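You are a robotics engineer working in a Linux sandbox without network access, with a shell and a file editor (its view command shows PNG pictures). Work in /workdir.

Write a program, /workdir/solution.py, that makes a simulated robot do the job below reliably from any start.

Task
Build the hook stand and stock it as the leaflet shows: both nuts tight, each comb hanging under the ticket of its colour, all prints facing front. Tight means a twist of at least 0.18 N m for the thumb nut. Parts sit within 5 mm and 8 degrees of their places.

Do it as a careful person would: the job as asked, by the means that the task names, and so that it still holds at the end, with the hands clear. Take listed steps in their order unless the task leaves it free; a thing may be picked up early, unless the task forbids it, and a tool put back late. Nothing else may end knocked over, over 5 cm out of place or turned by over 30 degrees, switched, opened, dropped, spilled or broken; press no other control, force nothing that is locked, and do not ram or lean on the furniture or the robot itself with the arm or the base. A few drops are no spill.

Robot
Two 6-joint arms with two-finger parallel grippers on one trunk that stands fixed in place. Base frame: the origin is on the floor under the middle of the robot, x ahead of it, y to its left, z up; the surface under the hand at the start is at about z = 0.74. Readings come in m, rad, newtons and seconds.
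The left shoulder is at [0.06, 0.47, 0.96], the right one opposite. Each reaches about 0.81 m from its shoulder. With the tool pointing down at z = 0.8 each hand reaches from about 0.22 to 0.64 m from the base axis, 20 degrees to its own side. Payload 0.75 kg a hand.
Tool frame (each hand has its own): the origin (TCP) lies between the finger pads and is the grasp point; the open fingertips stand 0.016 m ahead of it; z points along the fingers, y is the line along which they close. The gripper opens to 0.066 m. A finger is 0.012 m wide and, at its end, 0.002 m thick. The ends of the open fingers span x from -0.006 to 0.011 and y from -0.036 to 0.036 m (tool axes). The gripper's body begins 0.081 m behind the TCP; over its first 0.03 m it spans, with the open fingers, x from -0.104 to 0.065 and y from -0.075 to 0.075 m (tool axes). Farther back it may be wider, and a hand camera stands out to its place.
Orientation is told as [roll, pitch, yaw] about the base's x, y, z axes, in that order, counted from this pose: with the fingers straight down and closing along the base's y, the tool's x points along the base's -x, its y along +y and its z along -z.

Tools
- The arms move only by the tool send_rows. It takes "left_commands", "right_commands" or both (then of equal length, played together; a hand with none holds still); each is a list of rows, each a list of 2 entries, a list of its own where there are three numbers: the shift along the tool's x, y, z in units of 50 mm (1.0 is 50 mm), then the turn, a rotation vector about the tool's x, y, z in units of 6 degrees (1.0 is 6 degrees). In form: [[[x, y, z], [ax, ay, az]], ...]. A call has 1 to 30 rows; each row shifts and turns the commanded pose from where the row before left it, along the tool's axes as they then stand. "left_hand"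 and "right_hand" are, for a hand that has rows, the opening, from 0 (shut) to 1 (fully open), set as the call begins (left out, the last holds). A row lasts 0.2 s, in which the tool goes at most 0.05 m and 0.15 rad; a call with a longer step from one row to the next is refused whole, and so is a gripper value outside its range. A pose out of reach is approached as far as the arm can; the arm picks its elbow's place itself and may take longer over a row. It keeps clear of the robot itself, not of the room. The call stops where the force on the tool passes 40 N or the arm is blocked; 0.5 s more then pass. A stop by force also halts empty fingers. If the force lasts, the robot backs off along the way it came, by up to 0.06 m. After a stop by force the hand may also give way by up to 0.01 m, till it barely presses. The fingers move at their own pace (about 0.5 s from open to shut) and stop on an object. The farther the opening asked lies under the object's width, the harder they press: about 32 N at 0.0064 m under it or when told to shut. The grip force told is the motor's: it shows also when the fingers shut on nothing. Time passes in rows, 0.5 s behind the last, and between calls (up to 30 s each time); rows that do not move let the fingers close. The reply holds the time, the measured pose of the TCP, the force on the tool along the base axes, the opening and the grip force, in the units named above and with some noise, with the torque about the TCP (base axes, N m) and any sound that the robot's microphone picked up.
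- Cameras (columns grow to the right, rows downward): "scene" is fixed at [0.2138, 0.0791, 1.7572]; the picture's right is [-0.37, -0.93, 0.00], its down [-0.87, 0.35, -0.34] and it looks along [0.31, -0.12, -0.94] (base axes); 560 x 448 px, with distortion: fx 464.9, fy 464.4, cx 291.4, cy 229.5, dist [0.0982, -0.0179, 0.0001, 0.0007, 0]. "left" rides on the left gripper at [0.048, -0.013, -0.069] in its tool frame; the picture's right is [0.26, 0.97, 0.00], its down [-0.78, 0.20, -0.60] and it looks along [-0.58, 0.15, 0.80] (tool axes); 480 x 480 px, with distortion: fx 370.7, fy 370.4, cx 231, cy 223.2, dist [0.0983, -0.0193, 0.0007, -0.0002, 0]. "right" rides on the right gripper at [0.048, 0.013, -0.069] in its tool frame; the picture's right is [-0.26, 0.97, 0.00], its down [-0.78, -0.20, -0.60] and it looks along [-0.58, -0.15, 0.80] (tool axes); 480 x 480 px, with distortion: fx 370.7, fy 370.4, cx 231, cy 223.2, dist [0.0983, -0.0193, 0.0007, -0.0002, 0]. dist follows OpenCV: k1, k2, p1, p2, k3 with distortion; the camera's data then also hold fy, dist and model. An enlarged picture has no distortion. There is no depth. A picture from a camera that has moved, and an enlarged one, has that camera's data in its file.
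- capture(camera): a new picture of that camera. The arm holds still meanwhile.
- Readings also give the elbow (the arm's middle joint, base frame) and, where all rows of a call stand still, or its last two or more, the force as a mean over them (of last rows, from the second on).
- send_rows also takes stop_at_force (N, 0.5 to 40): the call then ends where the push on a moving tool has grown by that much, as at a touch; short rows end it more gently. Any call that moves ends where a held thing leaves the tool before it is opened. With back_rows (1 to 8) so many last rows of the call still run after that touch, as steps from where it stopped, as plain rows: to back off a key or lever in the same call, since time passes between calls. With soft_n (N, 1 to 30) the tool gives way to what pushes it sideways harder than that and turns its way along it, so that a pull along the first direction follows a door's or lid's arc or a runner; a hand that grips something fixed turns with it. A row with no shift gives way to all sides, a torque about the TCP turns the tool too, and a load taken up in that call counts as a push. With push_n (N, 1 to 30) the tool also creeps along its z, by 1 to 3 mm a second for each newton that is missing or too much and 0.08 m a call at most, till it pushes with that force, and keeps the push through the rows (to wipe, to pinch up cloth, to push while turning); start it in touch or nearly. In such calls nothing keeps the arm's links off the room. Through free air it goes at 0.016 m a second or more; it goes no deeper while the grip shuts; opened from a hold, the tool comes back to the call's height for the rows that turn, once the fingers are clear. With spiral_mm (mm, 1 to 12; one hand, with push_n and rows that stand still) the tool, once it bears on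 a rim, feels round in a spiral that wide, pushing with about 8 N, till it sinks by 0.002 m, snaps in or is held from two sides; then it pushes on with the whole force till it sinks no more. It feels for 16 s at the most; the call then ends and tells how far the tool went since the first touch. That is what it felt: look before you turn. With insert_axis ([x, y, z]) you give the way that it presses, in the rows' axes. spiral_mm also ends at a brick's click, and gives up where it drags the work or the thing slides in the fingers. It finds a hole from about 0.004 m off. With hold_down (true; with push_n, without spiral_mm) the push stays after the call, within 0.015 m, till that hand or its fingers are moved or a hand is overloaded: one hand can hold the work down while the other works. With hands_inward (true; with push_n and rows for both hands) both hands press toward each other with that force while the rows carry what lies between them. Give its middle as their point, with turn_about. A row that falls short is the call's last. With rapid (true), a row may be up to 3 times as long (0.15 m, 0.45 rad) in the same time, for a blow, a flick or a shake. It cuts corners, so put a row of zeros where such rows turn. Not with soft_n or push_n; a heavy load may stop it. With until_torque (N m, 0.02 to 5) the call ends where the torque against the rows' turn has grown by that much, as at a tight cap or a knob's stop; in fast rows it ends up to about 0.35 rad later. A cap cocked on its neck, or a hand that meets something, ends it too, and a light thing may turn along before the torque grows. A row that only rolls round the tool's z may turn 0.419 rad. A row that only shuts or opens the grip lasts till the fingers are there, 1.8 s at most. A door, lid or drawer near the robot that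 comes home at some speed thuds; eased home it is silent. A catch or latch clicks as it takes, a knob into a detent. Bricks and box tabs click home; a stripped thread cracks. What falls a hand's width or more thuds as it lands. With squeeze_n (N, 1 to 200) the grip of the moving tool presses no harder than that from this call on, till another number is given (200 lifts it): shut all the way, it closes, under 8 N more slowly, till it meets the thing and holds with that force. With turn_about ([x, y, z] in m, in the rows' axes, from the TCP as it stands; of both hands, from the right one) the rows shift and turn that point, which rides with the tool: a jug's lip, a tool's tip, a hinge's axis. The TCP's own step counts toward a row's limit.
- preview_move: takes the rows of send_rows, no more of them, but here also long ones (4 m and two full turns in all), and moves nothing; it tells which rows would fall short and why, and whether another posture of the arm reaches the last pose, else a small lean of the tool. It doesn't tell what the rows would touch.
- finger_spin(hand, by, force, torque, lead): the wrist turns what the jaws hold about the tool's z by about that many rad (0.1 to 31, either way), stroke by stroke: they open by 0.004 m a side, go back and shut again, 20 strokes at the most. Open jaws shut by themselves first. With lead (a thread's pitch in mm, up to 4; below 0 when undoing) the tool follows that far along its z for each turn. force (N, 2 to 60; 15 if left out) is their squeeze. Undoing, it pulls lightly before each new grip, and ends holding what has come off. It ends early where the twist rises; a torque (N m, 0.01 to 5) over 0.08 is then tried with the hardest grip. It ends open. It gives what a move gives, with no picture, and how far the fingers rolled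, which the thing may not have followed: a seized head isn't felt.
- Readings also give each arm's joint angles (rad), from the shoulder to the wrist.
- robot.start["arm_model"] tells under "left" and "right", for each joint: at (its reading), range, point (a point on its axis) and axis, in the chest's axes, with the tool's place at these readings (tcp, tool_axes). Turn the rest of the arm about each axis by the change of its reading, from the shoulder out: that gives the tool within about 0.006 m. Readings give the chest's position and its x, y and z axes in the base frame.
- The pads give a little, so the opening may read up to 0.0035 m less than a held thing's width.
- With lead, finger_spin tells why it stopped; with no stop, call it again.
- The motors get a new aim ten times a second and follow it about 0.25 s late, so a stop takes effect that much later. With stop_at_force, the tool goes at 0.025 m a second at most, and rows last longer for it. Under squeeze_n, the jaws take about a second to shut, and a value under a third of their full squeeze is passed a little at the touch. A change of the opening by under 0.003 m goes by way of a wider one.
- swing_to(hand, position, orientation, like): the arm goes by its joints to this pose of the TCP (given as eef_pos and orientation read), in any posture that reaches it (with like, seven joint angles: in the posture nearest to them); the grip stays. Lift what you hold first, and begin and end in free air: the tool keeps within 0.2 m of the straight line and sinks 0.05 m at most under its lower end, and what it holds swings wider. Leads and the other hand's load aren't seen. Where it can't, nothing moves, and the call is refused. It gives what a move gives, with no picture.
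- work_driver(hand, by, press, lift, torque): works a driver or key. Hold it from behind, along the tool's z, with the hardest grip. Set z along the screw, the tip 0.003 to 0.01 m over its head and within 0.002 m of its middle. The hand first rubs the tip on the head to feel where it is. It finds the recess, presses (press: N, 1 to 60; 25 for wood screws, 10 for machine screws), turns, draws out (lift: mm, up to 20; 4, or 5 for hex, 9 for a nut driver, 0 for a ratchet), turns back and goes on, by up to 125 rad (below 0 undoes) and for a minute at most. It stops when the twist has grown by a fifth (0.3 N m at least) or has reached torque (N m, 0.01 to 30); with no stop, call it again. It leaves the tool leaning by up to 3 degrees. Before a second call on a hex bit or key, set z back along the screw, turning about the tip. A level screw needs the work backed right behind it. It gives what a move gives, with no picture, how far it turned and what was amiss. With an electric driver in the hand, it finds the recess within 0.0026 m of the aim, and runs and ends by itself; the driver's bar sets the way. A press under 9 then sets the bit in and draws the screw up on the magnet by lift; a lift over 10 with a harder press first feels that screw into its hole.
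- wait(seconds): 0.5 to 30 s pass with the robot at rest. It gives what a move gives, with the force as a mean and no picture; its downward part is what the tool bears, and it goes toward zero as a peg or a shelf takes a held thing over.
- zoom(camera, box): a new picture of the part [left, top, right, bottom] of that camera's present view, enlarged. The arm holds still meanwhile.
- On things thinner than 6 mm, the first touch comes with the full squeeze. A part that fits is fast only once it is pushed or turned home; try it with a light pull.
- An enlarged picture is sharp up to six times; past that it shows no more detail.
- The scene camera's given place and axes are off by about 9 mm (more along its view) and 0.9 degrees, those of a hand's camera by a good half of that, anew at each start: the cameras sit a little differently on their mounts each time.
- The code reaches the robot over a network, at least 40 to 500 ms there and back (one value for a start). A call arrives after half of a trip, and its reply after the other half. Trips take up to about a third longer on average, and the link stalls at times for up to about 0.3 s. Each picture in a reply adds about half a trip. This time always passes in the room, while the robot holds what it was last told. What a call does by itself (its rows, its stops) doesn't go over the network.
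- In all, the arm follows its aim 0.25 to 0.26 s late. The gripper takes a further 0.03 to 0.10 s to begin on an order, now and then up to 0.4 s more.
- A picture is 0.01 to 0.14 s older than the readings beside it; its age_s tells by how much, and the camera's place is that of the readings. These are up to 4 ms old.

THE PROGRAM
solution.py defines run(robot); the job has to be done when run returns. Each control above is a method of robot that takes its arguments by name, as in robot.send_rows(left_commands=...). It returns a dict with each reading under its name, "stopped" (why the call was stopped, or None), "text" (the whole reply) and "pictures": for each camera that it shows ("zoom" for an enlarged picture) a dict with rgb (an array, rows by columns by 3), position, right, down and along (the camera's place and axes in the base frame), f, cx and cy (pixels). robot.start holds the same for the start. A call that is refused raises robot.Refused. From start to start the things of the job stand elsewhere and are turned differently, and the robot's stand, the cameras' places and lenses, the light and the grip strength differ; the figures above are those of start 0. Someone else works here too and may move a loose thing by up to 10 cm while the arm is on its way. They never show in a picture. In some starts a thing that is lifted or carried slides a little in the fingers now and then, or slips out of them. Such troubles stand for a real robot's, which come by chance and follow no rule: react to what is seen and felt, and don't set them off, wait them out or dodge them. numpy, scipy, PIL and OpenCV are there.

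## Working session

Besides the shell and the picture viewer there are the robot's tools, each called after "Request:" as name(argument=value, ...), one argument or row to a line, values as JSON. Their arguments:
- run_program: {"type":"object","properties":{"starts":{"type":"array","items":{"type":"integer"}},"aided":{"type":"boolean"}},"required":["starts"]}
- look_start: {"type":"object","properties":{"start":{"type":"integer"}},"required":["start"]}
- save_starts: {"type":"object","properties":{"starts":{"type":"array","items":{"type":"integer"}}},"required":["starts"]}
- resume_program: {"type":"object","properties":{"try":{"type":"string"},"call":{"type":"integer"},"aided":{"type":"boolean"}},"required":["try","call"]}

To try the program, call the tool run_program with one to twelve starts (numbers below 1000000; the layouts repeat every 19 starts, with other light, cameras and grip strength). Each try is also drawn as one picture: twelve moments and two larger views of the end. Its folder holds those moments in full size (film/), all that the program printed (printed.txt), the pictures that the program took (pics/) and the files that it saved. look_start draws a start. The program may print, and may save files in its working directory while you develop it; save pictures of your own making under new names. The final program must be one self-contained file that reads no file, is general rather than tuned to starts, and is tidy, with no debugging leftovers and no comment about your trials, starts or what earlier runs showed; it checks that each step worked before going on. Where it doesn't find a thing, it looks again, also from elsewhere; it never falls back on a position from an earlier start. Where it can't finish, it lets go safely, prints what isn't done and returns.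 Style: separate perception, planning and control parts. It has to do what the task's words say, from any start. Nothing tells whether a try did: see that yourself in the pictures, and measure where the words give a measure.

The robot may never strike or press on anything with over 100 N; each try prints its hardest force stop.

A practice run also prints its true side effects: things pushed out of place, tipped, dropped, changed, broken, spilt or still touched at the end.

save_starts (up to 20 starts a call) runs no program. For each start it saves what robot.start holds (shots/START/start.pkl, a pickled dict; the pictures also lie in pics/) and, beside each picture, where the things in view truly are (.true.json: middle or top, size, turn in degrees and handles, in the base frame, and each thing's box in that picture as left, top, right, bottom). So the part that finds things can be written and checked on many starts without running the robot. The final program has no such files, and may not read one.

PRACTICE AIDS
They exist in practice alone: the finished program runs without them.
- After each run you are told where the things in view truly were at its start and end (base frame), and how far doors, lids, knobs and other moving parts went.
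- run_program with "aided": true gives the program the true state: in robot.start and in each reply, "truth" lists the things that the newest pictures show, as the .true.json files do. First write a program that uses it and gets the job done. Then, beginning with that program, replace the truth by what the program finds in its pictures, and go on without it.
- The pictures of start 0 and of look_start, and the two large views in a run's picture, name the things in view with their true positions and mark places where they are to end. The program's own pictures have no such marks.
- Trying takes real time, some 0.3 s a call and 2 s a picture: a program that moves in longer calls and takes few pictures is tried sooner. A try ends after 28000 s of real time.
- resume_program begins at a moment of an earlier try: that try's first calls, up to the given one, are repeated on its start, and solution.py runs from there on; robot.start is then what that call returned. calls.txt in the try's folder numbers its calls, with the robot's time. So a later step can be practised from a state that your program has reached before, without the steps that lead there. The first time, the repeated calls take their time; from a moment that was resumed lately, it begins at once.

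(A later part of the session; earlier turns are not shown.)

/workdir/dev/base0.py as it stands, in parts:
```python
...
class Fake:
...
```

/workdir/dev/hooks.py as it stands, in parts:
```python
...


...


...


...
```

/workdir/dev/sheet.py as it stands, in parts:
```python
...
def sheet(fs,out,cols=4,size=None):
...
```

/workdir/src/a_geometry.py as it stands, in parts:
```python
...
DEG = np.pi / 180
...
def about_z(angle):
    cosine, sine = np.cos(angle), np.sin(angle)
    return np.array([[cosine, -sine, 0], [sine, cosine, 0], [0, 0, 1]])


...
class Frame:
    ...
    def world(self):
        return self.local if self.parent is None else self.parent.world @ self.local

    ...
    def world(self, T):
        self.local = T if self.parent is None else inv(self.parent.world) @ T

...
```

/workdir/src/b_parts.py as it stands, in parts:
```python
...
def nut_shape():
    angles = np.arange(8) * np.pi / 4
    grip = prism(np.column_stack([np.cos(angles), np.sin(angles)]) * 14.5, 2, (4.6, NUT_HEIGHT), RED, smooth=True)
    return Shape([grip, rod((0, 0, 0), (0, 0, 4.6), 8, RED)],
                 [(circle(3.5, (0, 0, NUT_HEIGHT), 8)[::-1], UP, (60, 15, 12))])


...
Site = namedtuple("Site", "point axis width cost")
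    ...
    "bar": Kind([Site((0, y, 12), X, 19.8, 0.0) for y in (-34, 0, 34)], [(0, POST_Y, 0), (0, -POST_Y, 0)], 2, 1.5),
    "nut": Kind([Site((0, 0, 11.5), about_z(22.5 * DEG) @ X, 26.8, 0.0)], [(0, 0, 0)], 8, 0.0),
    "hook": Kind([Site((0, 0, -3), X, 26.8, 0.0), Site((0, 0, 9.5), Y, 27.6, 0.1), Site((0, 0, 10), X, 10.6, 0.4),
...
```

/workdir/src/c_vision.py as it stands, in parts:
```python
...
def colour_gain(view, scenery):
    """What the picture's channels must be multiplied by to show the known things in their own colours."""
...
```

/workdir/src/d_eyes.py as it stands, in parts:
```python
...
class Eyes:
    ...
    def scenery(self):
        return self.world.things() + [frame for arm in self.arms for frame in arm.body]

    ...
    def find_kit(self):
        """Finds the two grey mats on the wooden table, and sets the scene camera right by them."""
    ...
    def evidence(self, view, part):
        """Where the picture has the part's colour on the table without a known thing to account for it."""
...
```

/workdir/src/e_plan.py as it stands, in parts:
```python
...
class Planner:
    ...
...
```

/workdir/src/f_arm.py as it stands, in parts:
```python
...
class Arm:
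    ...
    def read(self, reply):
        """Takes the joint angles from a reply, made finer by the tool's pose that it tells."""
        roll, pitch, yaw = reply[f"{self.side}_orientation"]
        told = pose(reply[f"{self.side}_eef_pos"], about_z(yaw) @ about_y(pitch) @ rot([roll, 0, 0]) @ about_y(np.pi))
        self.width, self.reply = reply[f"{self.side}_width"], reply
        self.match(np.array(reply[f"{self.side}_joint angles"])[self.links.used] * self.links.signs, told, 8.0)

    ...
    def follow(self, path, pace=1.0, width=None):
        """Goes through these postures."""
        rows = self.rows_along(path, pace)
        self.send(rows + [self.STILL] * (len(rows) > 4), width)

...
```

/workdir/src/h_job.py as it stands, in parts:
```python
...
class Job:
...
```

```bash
    def posture(self, arm, joints, width):
        """An arm on its way, with what it holds."""
        upper, fore, T = arm.calibration.chain(joints)
        items = self.gripper(arm, T, width, (6.0, 3.0)) + [(limb.shape, P, 15) for limb, P in zip(arm.limbs, (upper, fore))]
        return Blocks(items + ([(arm.held.shape, T @ arm.held.local, 4)] if arm.held else []))

    def path(self, arm, goal, width):
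        """Postures that lead to the goal with straight, free legs between them; or None."""
        obstacles, ends = self.obstacles(also=self.other(arm).body), [arm.joints, goal]
        tight = [min(self.posture(arm, end, width).clearance(obstacles) - MM, 0) for end in ends]
        if tight[1] < -5 * MM:
            return None
        nodes = ends + [via for end in ends for via in self.vias(arm, end)] + [self.parking(arm)]
        marks = [apply(arm.calibration.tool(end), PINCH) for end in ends]

        def free(a, b):
            shift, turn = gap_between(arm.links.tool(a), arm.links.tool(b))
            count = int((shift + 0.17 * turn + 0.1 * np.abs(b - a).max()) / (12 * MM)) + 2
            for share in sorted(np.linspace(0, 1, count), key=lambda share: (share * 7 + 0.5) % 1):
                joints = a + (b - a) * share
                tip = apply(arm.calibration.tool(joints), PINCH)
                need = min(20 * MM, *(least + 0.3 * max(np.linalg.norm(tip - mark) - 15 * MM, 0)
                                      for least, mark in zip(tight, marks)))
                if self.posture(arm, joints, width).clearance(obstacles, 21 * MM) < need:
                    return False
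            return True

        def length(a, b):
            return 0.3 + np.abs((b - a) * [2, 2, 1.5, 0.7, 0.7, 0.7]).max()

        done, queue = set(), [(0.0, 0.0, [0])]
        while queue:
            _, cost, trail = heapq.heappop(queue)
            if trail[-1] in done or (len(trail) > 1 and not free(nodes[trail[-2]], nodes[trail[-1]])):
                continue
            if trail[-1] == 1:
                return [nodes[k] for k in trail[1:]]
            done.add(trail[-1])
            for k in set(range(len(nodes))) - done:
                total = cost + length(nodes[trail[-1]], nodes[k])
                heapq.heappush(queue, (total + (k != 1) * length(nodes[k], goal), total, trail + [k]))
        return None

    @staticmethod
    def vias(arm, joints):
        """Postures above and behind a posture, with the hand turned the same way."""
        T = arm.calibration.tool(joints)
        inward = unit((arm.links.shoulder - T[:3, 3] + T[:3, 2] * arm.links.hand) * [1, 1, 0])
        shifts = [UP * up + inward * pull for up, pull in ((0.04, 0.005), (0.09, 0.02), (0.15, 0.05), (0.24, 0.12))]
        shifts += [-T[:3, 2] * 0.06, [-0.06, 0, 0.02], inward * 0.12 + UP * 0.06]
        vias = [arm.calibration.joints_for(shifted(T, shift)) for shift in shifts]
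        return [via for via in vias if arm.links.strain(via) < 1.3 and np.abs(via - joints).max() < 1.3]

    def parking(self, arm):
        """A folded posture in which the arm hides least of the table from the scene camera."""
        spots = np.array(list(itertools.product(np.arange(0.25, 0.7, 0.04), np.arange(-0.56, 0.57, 0.04), [0.76])))
        camera, options = self.eyes.scene_camera.world, []
        seen = apply(inv(camera), spots)
        for waist in (-0.3, 0.1, 0.5, 0.9, 1.3):
            joints = np.array([arm.sign * waist, -0.6, 1.95, 0.0, 1.6, 0.0])
            body = [Frame("", T, None, frame.shape) for frame, T in zip(arm.body, arm.links.chain(joints))]
            hidden = (Caster(camera, body).cast(seen[:, :2] / seen[:, 2:])[0] < 8).sum()
            options.append((hidden + 3 * waist, joints))
        return min(options, key=lambda option: option[0])[1]

    def viewpoints(self, arm, point, distances, heights):
        """Poses of a hand whose camera looks at a point: the easiest one for each place of the camera."""
        found = []
        for distance, height, bearing in itertools.product(distances, heights, range(0, 360, 20)):
            along = about_z(bearing * DEG) @ about_y(height * DEG) @ X
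            right = unit(np.cross(along, UP))
            camera = pose(point - along * distance, np.column_stack([right, np.cross(along, right), along]))
            hands = np.array([camera @ at(yaw=roll) for roll in range(0, 360, 30)]) @ inv(arm.camera.local)
            strain = arm.strain(hands) + 0.1 * np.abs(arm.calibration.true_joints(hands) - arm.joints).max(1)
            found += [[hands[k] for k in np.argsort(strain)[:4] if strain[k] < 0.9]]
        return [hands for hands in found if hands]

    def lookout(self, watcher, part, place, avoid=None):
        """Where the free hand best sees a held part at the mouth of a place; None if it may stay where it is."""
        worker, eyes = self.other(watcher), self.eyes
        hands = [place.pose(s) @ inv(part.local) for s in (0, place.length)]
        hands += [hands[0] @ back(STANDOFF)] + [hands[0] @ at(yaw=yaw) for yaw in (-70, 70) if part.kind == "nut"]
        busy = Blocks([item for T in hands for item in self.body(worker, T, 0.04, (12.0, 12.0))])
        obstacles, tips = self.obstacles(also=worker.body), apply(place.pose(place.depth), part.tips)
        free = {part: eyes.doubt_of(part), worker.hand: doubt(2, 0.3), watcher.hand: doubt(2, 0.3),
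                place.parent: eyes.doubt_of(place.parent)}
        subjects = [part, *(thing for thing in place.parent.chain() if thing is not self.world.table)]
        scenery = [thing for thing in eyes.scenery() if thing not in watcher.body]
        fit = Fit([eyes.lenses[worker], *eyes.foreseen(None, tips)], subjects, scenery, free, limit=80)
        known, now = np.eye(24) + 0.3 * fit.foresee(), watcher.hand.local

        def blur(T):
            watcher.hand.local = T
            fit.views = eyes.foreseen(watcher, tips)
            fit.normal = known + fit.foresee()
            watcher.hand.local = now
            return np.mean([np.linalg.norm(fit.spread(part, place.parent, tip)[:3] * [1, 1, 0.5]) for tip in part.tips])

        def clear(T):
            blocks = Blocks(self.body(watcher, T, watcher.FULL_WIDTH, (22.0, 22.0)))
            return blocks.clearance(obstacles, MM) > 0 and blocks.clearance(busy, MM) > 0

        options = [(0.8 * blur(now), None)] if clear(now) and avoid is None else []
        for hands in self.viewpoints(watcher, tips.mean(0), (0.2, 0.3), (12, 30, 50)):
            T = next(filter(clear, hands), None)
            if T is not None and (avoid is None or gap_between(T, avoid)[0] > 0.06):
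                options.append((blur(T), T))
        if not options:
            raise Trouble(f"there is no place from which to watch the {part.name}")
        return min(options, key=lambda option: option[0])[1]
E
cat > src/g_skills.py <<'E'


# ======================================================================================
# Control: taking parts and putting them in
# ======================================================================================

class Hands:
    """Carries out the planner's moves, looking before and after each touch."""

    def __init__(self, world, arms, eyes, planner):
        self.world, self.arms, self.eyes, self.planner = world, arms, eyes, planner

    def go(self, arm, goal, width=None):
        """Takes an arm to a posture; the other arm makes way if it has to."""
        widest, other = max(arm.width, width or 0), self.planner.other(arm)
        path = self.planner.path(arm, goal, widest)
        if path is None and not other.held:
            for joints in self.planner.path(other, self.planner.parking(other), other.width) or ():
                other.follow([joints])
            path = self.planner.path(arm, goal, widest)
        if path is None:
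            raise Trouble(f"there is no free way for the {arm.side} arm")
        for joints in path:
            arm.follow([joints], 0.7 if arm.held else 1.0, width)

    def travel(self, arm, T, width=None):
        self.go(arm, arm.calibration.joints_for(T), width)

    def park(self, *arms):
        for arm in arms or self.arms:
            if np.abs(arm.joints - self.planner.parking(arm)).max() > 0.1:
                self.go(arm, self.planner.parking(arm))

    def approach(self, arm, part, grasp, opening):
        """Brings the open fingers round a part."""
        planned = part.world
        self.travel(arm, planned @ grasp @ back(STANDOFF), max(LOOK_WIDTH, opening))
        for distances in ((STANDOFF, 24 * MM, 14 * MM), (8 * MM, 3 * MM, 0.0)):
            views = [self.eyes.capture(arm)]
            if not part.place.depth:
                views += self.eyes.zooms(None, [apply(part.world @ grasp, PINCH)], 0.2)
            if not self.eyes.sight(views, part):
                if distances[0] == STANDOFF:
                    raise Missing(part)
                continue
            shift, turn = gap_between(planned @ grasp, part.world @ grasp)
            if shift > 10 * MM or turn > 12 * DEG:
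                raise Trouble(f"the {part.name} lies otherwise than thought")
            for distance in distances:
                if distance == STANDOFF:
                    arm.follow(arm.line(part.world @ grasp @ back(STANDOFF - 8 * MM)), 0.5, opening)
                else:
                    arm.step_to(part.world @ grasp @ back(distance))
        for _ in range(2):
            if np.linalg.norm(apply(arm.hand.world, PINCH) - apply(part.world @ grasp, PINCH)) > 1.8 * MM:
                arm.step_to(part.world @ grasp)

    def pick(self, move):
        arm, part = move.arm, move.part
        self.approach(arm, part, move.grasp, move.openings[0])
        arm.set_width(0.0)
        if not -5 * MM < arm.width - move.width < 3.5 * MM:
            self.withdraw(arm, move.openings[0])
            raise Trouble(f"the fingers did not close on the {part.name} as they should")
        source, hand = part.place.turned(part.local), arm.hand.world
        lifts = [shifted(hand, source.offset(s)) for s in source.marks[1:]]
        self.take_hold(arm, part, move.grasp)
        arm.follow(arm.line(*lifts), 0.25)

    @staticmethod
    def take_hold(arm, part, grasp):
        """Notes that a part is held: the pads have centred it and turned it square to themselves."""
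        part.attach(arm.hand)
        part.place, arm.held = None, part
        error = twist_between(pose(PINCH), part.local @ grasp @ pose(PINCH)) * [1, 0, 1, 0, 1, 0]
        part.local = twisted(pose(PINCH), error) @ inv(grasp @ pose(PINCH))

    def withdraw(self, arm, opening):
        arm.set_width(opening)
        arm.follow(arm.line(arm.hand.world @ back(STANDOFF)), 0.35)

    def watch(self, arm, part, place, wide):
        """Measures a held part against a place with all three cameras."""
        eyes, watcher = self.eyes, self.planner.other(arm)
        tips = (apply(part.world, part.tips) + apply(place.pose(place.depth), part.tips)) / 2
        views = eyes.zooms(None, tips, eyes.FIELD) + eyes.zooms(watcher, tips, eyes.FIELD)
        views += [eyes.capture(watcher)] if wide else []
        if not eyes.sight(views + [eyes.capture(arm)], part, [place.parent]):
            raise Missing(part)

    @staticmethod
    def offsets(part, place):
        """How far each tip of a held part lies beside the way."""
        return apply(part.world, part.tips) - apply(place.pose(place.progress(part)), part.tips)

    def glide(self, arm, part, place, distances):
        """Steps along the way; a small error is only partly taken out, lest the sticky joints hunt."""
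        point = apply(part.local, part.tips.mean(0))
        lean = min(0.5 * DEG, 0.5 * MM / (np.ptp(part.tips, axis=0).max() / 2 + 1e-6))
        for distance in distances:
            error = self.offsets(part, place).mean(0)
            aim = shifted(place.pose(distance), 0.3 * error * (np.linalg.norm(error) < 1.5 * MM))
            arm.step_to(aim @ inv(part.local), point, lean)

    def line_up(self, arm, part, place):
        """Brings a held part to just before the mouth of a place."""
        for attempt in range(4):
            steps = place.depth + np.array([30, 20, 13, 8.5, 5.5, 3.5]) * MM
            self.glide(arm, part, place, steps[steps < place.progress(part) - MM])
            if not attempt:
                self.watch(arm, part, place, False)
            for _ in range(3):
                error, distance = np.linalg.norm(self.offsets(part, place), axis=1).max(), place.progress(part)
                if error < (0.8 + 0.25 * attempt) * MM * place.play:
                    return
                if distance > place.depth + 0.8 * MM:
                    self.glide(arm, part, place, [max(distance - MM, place.depth + 0.3 * MM)])
            self.glide(arm, part, place, [place.depth + 14 * MM])
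        raise Trouble(f"the {part.name} could not be lined up")

    def push_home(self, arm, part, place):
        """Goes on along the way till the part is home or stuck, and eases off; gives the distance that is left."""
        stalls, lag = 0, arm.lag
        for _ in range(30):
            before = place.progress(part)
            inside = place.depth - before
            step = 3 * MM if inside < 5 * MM or stalls else np.clip(before - MM, 3 * MM, 9 * MM)
            if inside < 1.5 * MM or place.play > 1:
                self.glide(arm, part, place, [before - step])
            else:
                arm.step_to(shifted(arm.hand.world, place.offset(before - step) - place.offset(before)))
            after = place.progress(part)
            stalls = stalls + 1 if before - after < 0.35 * step else 0
            lag = lag if stalls else arm.lag
            if stalls >= (1 if after < 1.5 * MM else 3) or after < (0.8 * MM if place.play > 1 else -1.5 * MM):
                break
        if stalls:
            arm.ease(lag)
        return place.progress(part)

    def insert(self, arm, part, place):
        watcher, tried = self.planner.other(arm), None
        self.travel(arm, place.pose(place.length) @ inv(part.local))
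        for attempt in range(4):
            if attempt % 2 == 0:
                lookout = self.planner.lookout(watcher, part, place, tried)
                if lookout is not None:
                    self.travel(watcher, lookout, watcher.FULL_WIDTH)
                tried = watcher.hand.world
            self.watch(arm, part, place, True)
            self.line_up(arm, part, place)
            if self.push_home(arm, part, place) < 3 * MM or (part.kind == "nut"):
                return
            self.watch(arm, part, place, False)
            if place.progress(part) < 3 * MM:
                return
            self.glide(arm, part, place, [*place.marks[place.marks > place.progress(part)]])
        raise Trouble(f"the {part.name} does not go in")

    def set_down(self, arm, part, place):
        self.travel(arm, place.pose(place.length) @ inv(part.local))
        views = [self.eyes.capture(arm)] + self.eyes.zooms(None, [part.world[:3, 3]], 3 * part.shape.radius)
        if not self.eyes.sight(views, part):
            raise Missing(part)
        self.glide(arm, part, place, [12 * MM, 6 * MM])
        self.push_home(arm, part, place)

    def release(self, move):
        arm, part, place = move.arm, move.part, move.place
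        if place.depth:
            self.world.put(part, place)
        else:
            self.world.lay(part, shifted(place.pose(), self.offsets(part, place).mean(0)))
        arm.held = None
        self.withdraw(arm, move.openings[1])

    def check(self, arm, part, place):
        """Looks at a part that was let go."""
        eyes, points = self.eyes, apply(part.world, np.vstack([part.shape.middle, part.tips]))
        views = eyes.zooms(None, points, eyes.FIELD) + [eyes.capture(arm)]
        views += eyes.zooms(self.planner.other(arm), points, eyes.FIELD) if place.depth else []
        if not eyes.sight(views, part):
            raise Missing(part)

    def carry(self, move):
        arm, part, place = move.arm, move.part, move.place
        self.pick(move)
        if place.depth:
            self.insert(arm, part, place)
        else:
            self.set_down(arm, part, place)
        self.release(move)
        self.check(arm, part, place)
E
cat > src/h_job.py <<'E'


# ======================================================================================
# The job
# ======================================================================================

class Job:
    def __init__(self, robot):
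        self.world, self.arms = World(), [Arm(robot, side) for side in ("left", "right")]
        self.eyes = Eyes(robot, self.world, self.arms)
        self.planner = Planner(self.world, self.arms, self.eyes)
        self.hands = Hands(self.world, self.arms, self.eyes, self.planner)

    def survey(self):
        world, eyes = self.world, self.eyes
        for arm in self.arms:
            arm.follow([self.planner.parking(arm)], width=arm.FULL_WIDTH)
        views = eyes.find_kit()
        eyes.check_holders(views)
        for part in world.parts:
            if not part.parent:
                eyes.search(views, part)

    def calibrate(self):
        for arm in self.arms:
            looks = []
            for T in self.planner.inspections(arm):
                self.hands.travel(arm, T, arm.FULL_WIDTH)
                looks.append((self.eyes.capture(arm), arm.joints))
            if not self.eyes.calibrate(arm, looks):
                raise Trouble(f"the {arm.side} hand's camera does not see the kit")
            self.hands.park(arm)
E
python3 - <<'E'
p='/workdir/src/e_plan.py'; s=open(p).read()
s=s.replace('''    def lookout(self''','''    def inspections(self, arm):
        """Poses, well clear of all things, from which a hand's camera sees its own side of the kit in different ways."""
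        obstacles, chosen = self.obstacles(also=self.other(arm).body), []
        for x, y in ((0, 290), (110, 280), (60, 120), (0, 210)):
            point = apply(self.world.table.world, np.array([x, arm.sign * y, 20]) * MM)
            hands = [T for group in self.viewpoints(arm, point, (0.27,), (45, 65)) for T in group
                     if Blocks(self.body(arm, T, arm.FULL_WIDTH, (45.0, 45.0))).clearance(obstacles, MM) > 0]
            if hands:
                postures = arm.calibration.true_joints(np.array(hands))
                known = arm.calibration.true_joints(np.array([arm.hand.world, *chosen]))
                novelty = np.linalg.norm(postures[:, None] - known, axis=2).min(1)
                chosen.append(hands[np.argmin(np.abs(novelty - 1.3) + arm.links.strain(postures))])
        return chosen

    def lookout(self''')
open(p,'w').write(s)
p='/workdir/src/d_eyes.py'; s=open(p).read()
s=s.replace('''    SEEN = 0.4
''','''    SEEN, FIELD = 0.4, 0.13
''')
s=s.replace('''    def doubt_of(''','''    def foreseen(self, arm, points):
        """Views, without pictures, like those that enlarging these points would give."""
        lens, views = self.lenses[arm], []
        for point in points:
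            if lens.shows(point) and not any(view.shows(point, 60) for view in views):
                box, view = self.box(arm, point, self.FIELD), copy.copy(lens)
                times = lens.size[0] / (box[2] - box[0])
                view.focal, view.centre = lens.focal * times, (lens.centre - box[:2]) * times
                view.field = lens.flats(box.reshape(2, 2))
                views.append(view)
        return views

    def doubt_of(''')
open(p,'w').write(s)
p='/workdir/src/b_parts.py'; s=open(p).read()
s=s.replace('''    The part is caught as long as it is less than depth along that way.
    """

    def __init__(self, parent, seat, depth=0.0, way=None, colour=""):
        self.parent, self.seat, self.depth, self.colour = parent, seat, depth * MM, colour''','''    The part is caught as long as it is less than depth along that way; play is its room there, against a slot's.
    """

    def __init__(self, parent, seat, depth=0.0, way=None, colour="", play=1.0):
        self.parent, self.seat, self.depth, self.colour, self.play = parent, seat, depth * MM, colour, play''')
s=s.replace("Place(hook, seat, 5 - tip, way, colour)","Place(hook, seat, 5 - tip, way, colour, 1.6)")
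s=s.replace('''class Place:''','''class Missing(Trouble):
    def __init__(self, part):
        super().__init__(f"the {part.name} is not where it should be")
        self.part = part


class Place:''')
open(p,'w').write(s)
E
cat > dev/hooks.py <<'E'


# ---------------------------------------------------------------- development only
import pickle, time, io, os, traceback
np.set_printoptions(precision=1, suppress=True, linewidth=220)
U = np.array([1e3, 1e3, 1e3, 57.3, 57.3, 57.3])
DEV = dict(calls=0, looks=0, truth={}, t=0.0, t0=time.time(), job=None, save=True)


class _P(pickle.Pickler):
    def persistent_id(self, o):
        if isinstance(o, type) and globals().get(o.__name__) is o and o.__module__ == Frame.__module__: return ("class", o.__name__)
        if isinstance(o, Shape):
            for k, v in SHAPES.items():
                if v is o: return ("shape", k)
        if isinstance(o, Spy): return ("robot", 0)
        if isinstance(o, np.ndarray) and o.ndim == 3 and o.shape[0] > 300 and o.shape[1] > 300 and o.dtype == np.float32:
            return ("image", DEV.setdefault("images", {}).get(id(o)))
        if o is DEV["job"].planner.grasp_sets: return ("dict", 0)


def dump(name, what):
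    with open(name, "wb") as f: _P(f).dump(what)


def undump(name, robot=None):
    class _U(pickle.Unpickler):
        def persistent_load(self, p):
            k, v = p
            if k == "image":
                f = v and (v if v.startswith("/") else os.path.dirname(name) + "/pics/" + v)
                if not f or not os.path.exists(f): return None
                return cv2.GaussianBlur(cv2.imread(f)[..., ::-1].astype(np.float32), (0, 0), 0.8)
            return {"class": lambda: globals()[v], "shape": lambda: SHAPES[v], "robot": lambda: robot, "dict": dict}[k]()
    return _U(open(name, "rb")).load()


class Spy:
    Refused = None
    def __init__(self, robot):
        self.robot, self.start, self.Refused = robot, robot.start, robot.Refused
        self.note(robot.start)
    def note(self, r):
        DEV["t"] = r.get("time_s", DEV["t"])
        if r.get("truth"): DEV["truth"] = r["truth"]
    def __getattr__(self, name):
        def call(**kw):
            r = getattr(self.robot, name)(**kw)
            DEV["calls"] += 1; self.note(r)
            if r.get("pictures"): DEV["last_pic"] = f"{DEV['calls'] - DEV.get('first', 0):03d}_{next(iter(r['pictures']))}.png"
            if r.get("stopped"): say("STOPPED", name, r["stopped"])
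            for line in r["text"].splitlines():
                if "sound" in line.lower() or "heard" in line.lower() or "microphone" in line.lower(): say("SOUND", line)
            if name in ("finger_spin",) or "push_n" in kw or "until_torque" in kw: say(name, {k: v for k, v in kw.items() if "commands" not in k}, "|".join(l for l in r["text"].splitlines() if not l.startswith(("left_", "right_", "chest", "time_s"))))
            return r
        return call


def say(*a):
    print(f"[{DEV['calls']} {DEV['t']:.0f}s {time.time() - DEV['t0']:.0f}r]", *a, flush=True)


def wrap_(cls, name):
    def deco(f):
        old = getattr(cls, name)
        setattr(cls, name, lambda self, *a, **k: f(old, self, *a, **k))
    return deco


def brief(T): return np.r_[T[:3, 3] * 1e3, yaw_of(T) / DEG, tilt_of(T) / DEG]


@wrap_(Eyes, "take")
def _(old, self, arm, reply):
    v = old(self, arm, reply); v.name = DEV.get("last_pic"); DEV.setdefault("images", {})[id(v.image)] = v.name
    return v


@wrap_(Eyes, "measure")
def _(old, self, views, focus=(), scale=1.0):
    DEV["looks"] += 1; n = DEV["looks"]; t = time.process_time()
    if DEV["save"]: dump(f"look{n:03d}.pkl", (DEV["job"], views, focus, scale))
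    frames = [a.hand for a in self.arms] + [p for p in dict.fromkeys([*focus, self.world.base]) if p.parent]
    before = [f.local for f in frames]
    fit = old(self, views, focus, scale); DEV["fit"] = fit
    moves = [f"{f.name} {twist_between(b, f.local) * U}" for f, b in zip(frames, before) if np.abs(b - f.local).max() > 2e-4]
    say(f" look{n} x{scale}", " ".join(f"{getattr(v, 'name', '')[:-4]}:{fit.support(view=v):.2f}/{fit.count(view=v)}" for v in views),
        "|", " ".join(f"{p.name}:{fit.seen[p]:.2f}/{fit.count(p)}" for p in focus), "|", "; ".join(moves), f"{time.process_time() - t:.1f}s")
    return fit


@wrap_(Eyes, "search")
def _(old, self, views, part):
    t = time.process_time(); DEV["looks"] += 1
    if DEV["save"]: dump(f"look{DEV['looks']:03d}.pkl", (DEV["job"], views, part, None))
    r = old(self, views, part); say(f" search{DEV['looks']}", part.name, r and brief(part.world), f"{time.process_time() - t:.1f}s"); return r


@wrap_(Hands, "carry")
def _(old, self, m):
    H, P = m.part.world @ m.grasp, m.place.pose() @ m.grasp
    say("CARRY", m.part.name, m.arm.side, f"cost {m.cost:.2f} width {m.width * 1e3:.0f} open {np.array(m.openings) * 1e3} from", brief(m.part.world), "to", brief(m.place.pose()),
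        "depth", round(m.place.depth * 1e3), "z", H[:3, 2] * 10, P[:3, 2] * 10, "xz", H[2, 0].round(1), f"strain {m.arm.strain(H):.2f} {m.arm.strain(P):.2f}")
    old(self, m)
    say(" done; misfit", np.array(m.place.misfit(m.part)) * [1e3, 57.3])


@wrap_(Arm, "step_to")
def _(old, self, T, point=PINCH, *a):
    old(self, T, point, *a); p = self.held; place = DEV.get("place")
    extra = f"s {place.progress(p) * 1e3:.1f} off {Hands.offsets(p, place).ravel() * 1e3}" if p and place and p.kind != "base" else ""
    say("   step err", (apply(self.hand.world, point) - apply(T, point)) * 1e3, f"{gap_between(T, self.hand.world)[1] / DEG:.1f}d", "lag", self.lag * 1e3, "F", np.array(self.reply[self.side + "_ft_force"]), extra)


@wrap_(Arm, "set_width")
def _(old, self, w):
    old(self, w); say(f"  width {w * 1e3:.1f} -> {self.width * 1e3:.1f} force {self.reply[self.side + '_gripper_force']}")


for _n in ("insert", "set_down"):
    @wrap_(Hands, _n)
    def _(old, self, arm, part, place):
        DEV["place"] = place; return old(self, arm, part, place)


@wrap_(Hands, "watch")
def _(old, self, arm, part, place, *a):
    old(self, arm, part, place, *a)
    say(f"  watch: s {place.progress(part) * 1e3:.1f} off", self.offsets(part, place).ravel() * 1e3, f"turn {place.misfit(part)[1] / DEG:.1f}", "spread", DEV["fit"].spread(part, place.parent, part.tips[0]) * U * 10)


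for _n in ("path", "lookout", "route"):
    @wrap_(Planner, _n)
    def _(old, self, *a, _n=_n, **k):
        t = time.process_time(); r = old(self, *a, **k); t = time.process_time() - t
        if _n == "path": say("  path", a[0].side, r and len(r), f"{t:.1f}s")
        if _n == "lookout": say("  lookout", r is not None and (r @ a[0].camera.local)[:3, 3] * 1e3 - a[2].pose()[:3, 3] * 1e3, f"{t:.1f}s")
        if _n == "route": say(" route", a[0].name, r and round(r.cost, 2), f"{t:.1f}s")
        return r


def checkpoint(tag=""):
    dump(f"state{DEV['calls']:04d}.pkl", DEV["job"]); say("CHECKPOINT", DEV["calls"], tag)


def begin(robot, state=None):
    spy = Spy(robot)
    if state:
        DEV["job"] = job = undump(state, spy); DEV["calls"] = DEV["first"] = int(state[-8:-4])
        if KEEP_NUMBERS: DEV["first"] = 0
    else:
        DEV["job"] = job = Job(spy)
    return job


KEEP_NUMBERS = False
E
cat > build.sh <<'E'
#!/bin/bash
cd /workdir
if [ -z "$1" ]; then cat src/*.py > solution.py; else cat src/*.py dev/hooks.py "$@" > solution.py; fi
python3 -c "import ast;ast.parse(open('solution.py').read())"
E
chmod +x build.sh
cat > exp/e8.py <<'E'
def run(robot):
    job=begin(robot)
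    job.survey(); say('kit',brief(job.world.table.world)); checkpoint('survey')
    job.calibrate()
    for a in job.arms: say(a.side,twist_between(a.told_mount,a.camera.local)*U,a.calibration.values*1e3)
    checkpoint('calibrated')
E
./build.sh exp/e8.py
cat > dev/t_plan.py <<'E'
from base0 import *
r=Fake(2); j=Job(r); w=j.world; e=j.eyes; P=j.planner
views=e.find_kit()
for a in j.arms:
    q=P.parking(a); print(q,[T[:3,3] for T in a.links.chain(q)], a.links.strain(q)); 
for p in w.parts:
    if not p.parent: t=time.time(); print(p.name,e.search(views,p),p.parent and (p.world[:3,3],yaw_of(p.world)/DEG,tilt_of(p.world)/DEG),time.time()-t)
for a in j.arms: a.joints=P.parking(a); a.place_frames()
for a in j.arms:
    t=time.time(); H=P.inspections(a); print(time.time()-t)
    for T in H:
        q=a.calibration.joints_for(T); t=time.time(); path=P.path(a,q,.066); print(T[:3,3],q,path and len(path),time.time()-t); a.joints=q; a.place_frames()
    a.joints=P.parking(a); a.place_frames()
for p in w.parts[:8]: t=time.time(); print(p.name,len(P.grasps(p).poses),time.time()-t)
E
python3 dev/t_plan.py
```

```text
[-0.3  -0.6   1.95  0.    1.6   0.  ] [array([0.06, 0.47, 0.96]), array([-0.05,  0.51,  1.24]), array([0.26, 0.41, 1.11])] 0.0
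[ 0.3  -0.6   1.95  0.    1.6   0.  ] [array([ 0.06, -0.47,  0.96]), array([-0.05, -0.51,  1.24]), array([ 0.26, -0.41,  1.11])] 0.0
base False None 6.701491117477417
bar True (array([ 0.64, -0.01,  0.76]), np.float64(12.952100542124072), np.float64(87.97167871347672)) 25.17482042312622
nut True (array([ 0.36, -0.13,  0.75]), np.float64(110.54797852260988), np.float64(88.51388858445965)) 7.759565591812134
nut False None 5.682394742965698
0.7665467262268066
[0.35 0.24 0.89] [-0.82  0.3   1.81  0.32  1.26 -0.65] 1 0.09665894508361816
[0.55 0.21 0.93] [-0.44  0.53  1.28 -0.18  1.04 -1.61] 1 0.11394023895263672
[0.47 0.17 0.93] [-0.37  0.49  1.5  -0.84  1.14 -0.47] 1 0.08002042770385742
[0.41 0.26 0.93] [-0.68  0.33  1.62  0.31  1.34  0.64] 1 0.1187751293182373
0.7965734004974365
[ 0.43 -0.36  0.93] [ 0.36  0.26  1.7  -0.13  1.34 -0.91] 1 0.10919570922851562
[ 0.44 -0.28  0.89] [0.36 0.2  1.96 0.33 0.7  0.28] 1 0.09787297248840332
[ 0.45 -0.09  0.93] [0.66 0.57 1.21 0.29 1.18 1.12] 1 0.08110594749450684
[ 0.41 -0.16  0.93] [ 1.05  0.75  1.2  -0.87  1.79 -0.98] 1 0.1376638412475586
base 224 1.0689311027526855
upright 220 0.3467230796813965
upright 220 5.0067901611328125e-06
panel 92 0.30033040046691895
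bar 98 0.24251103401184082Traceback (most recent call last):
  File "/workdir/dev/t_plan.py", line 14, in <module>
    for p in w.parts[:8]: t=time.time(); print(p.name,len(P.grasps(p).poses),time.time()-t)
                                                          ~~~~~~~~^^^
  File "src/e_plan.py", line 87, in grasps
    self.grasp_sets[part.kind] = Grasps(*map(np.array, zip(*found)))
                                 ~~~~~~^^^^^^^^^^^^^^^^^^^^^^^^^^^^^
TypeError: Grasps.__new__() missing 3 required positional arguments: 'poses', 'widths', and 'costs'
```

```bash
cd /workdir && python3 - <<'E'
p='/workdir/src/b_parts.py'; s=open(p).read()
s=s.replace('''    angles = np.arange(8) * np.pi / 4
''','''    angles = (np.arange(8) + 0.5) * np.pi / 4
''').replace("Site((0, 0, 11.5), about_z(22.5 * DEG) @ X, 26.8, 0.0)","Site((0, 0, 11.5), X, 26.8, 0.0)")
open(p,'w').write(s)
E
cat > exp/e9.py <<'E'
def run(robot):
    job=begin(robot)
    for arm in job.arms: arm.follow([job.planner.parking(arm)], width=arm.FULL_WIDTH)
    checkpoint('parked')
    job.eyes.find_kit(); say('kit',brief(job.world.table.world))
E
./build.sh exp/e9.py; rm -f pics/a.png; cat > dev/t_ev.py <<'E'
from base0 import *
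r=Fake(2); j=Job(r); w=j.world; e=j.eyes; P=j.planner
views=e.find_kit(); ims=[]
for v in views:
    print(colour_gain(v,e.scenery()))
    ims.append(np.uint8(v.image[...,::-1]))
    for p in (w.base,w.parts[5],w.parts[7]): ims.append(cv2.cvtColor(np.uint8(127+127*e.evidence(v,p)),cv2.COLOR_GRAY2BGR))
sheet(ims,'pics/a.png',4,300)
E
python3 dev/t_ev.py
```

```text
[1.16 1.07 0.93]
[1.26 1.17 1.  ]
[1.27 1.18 1.03]
```

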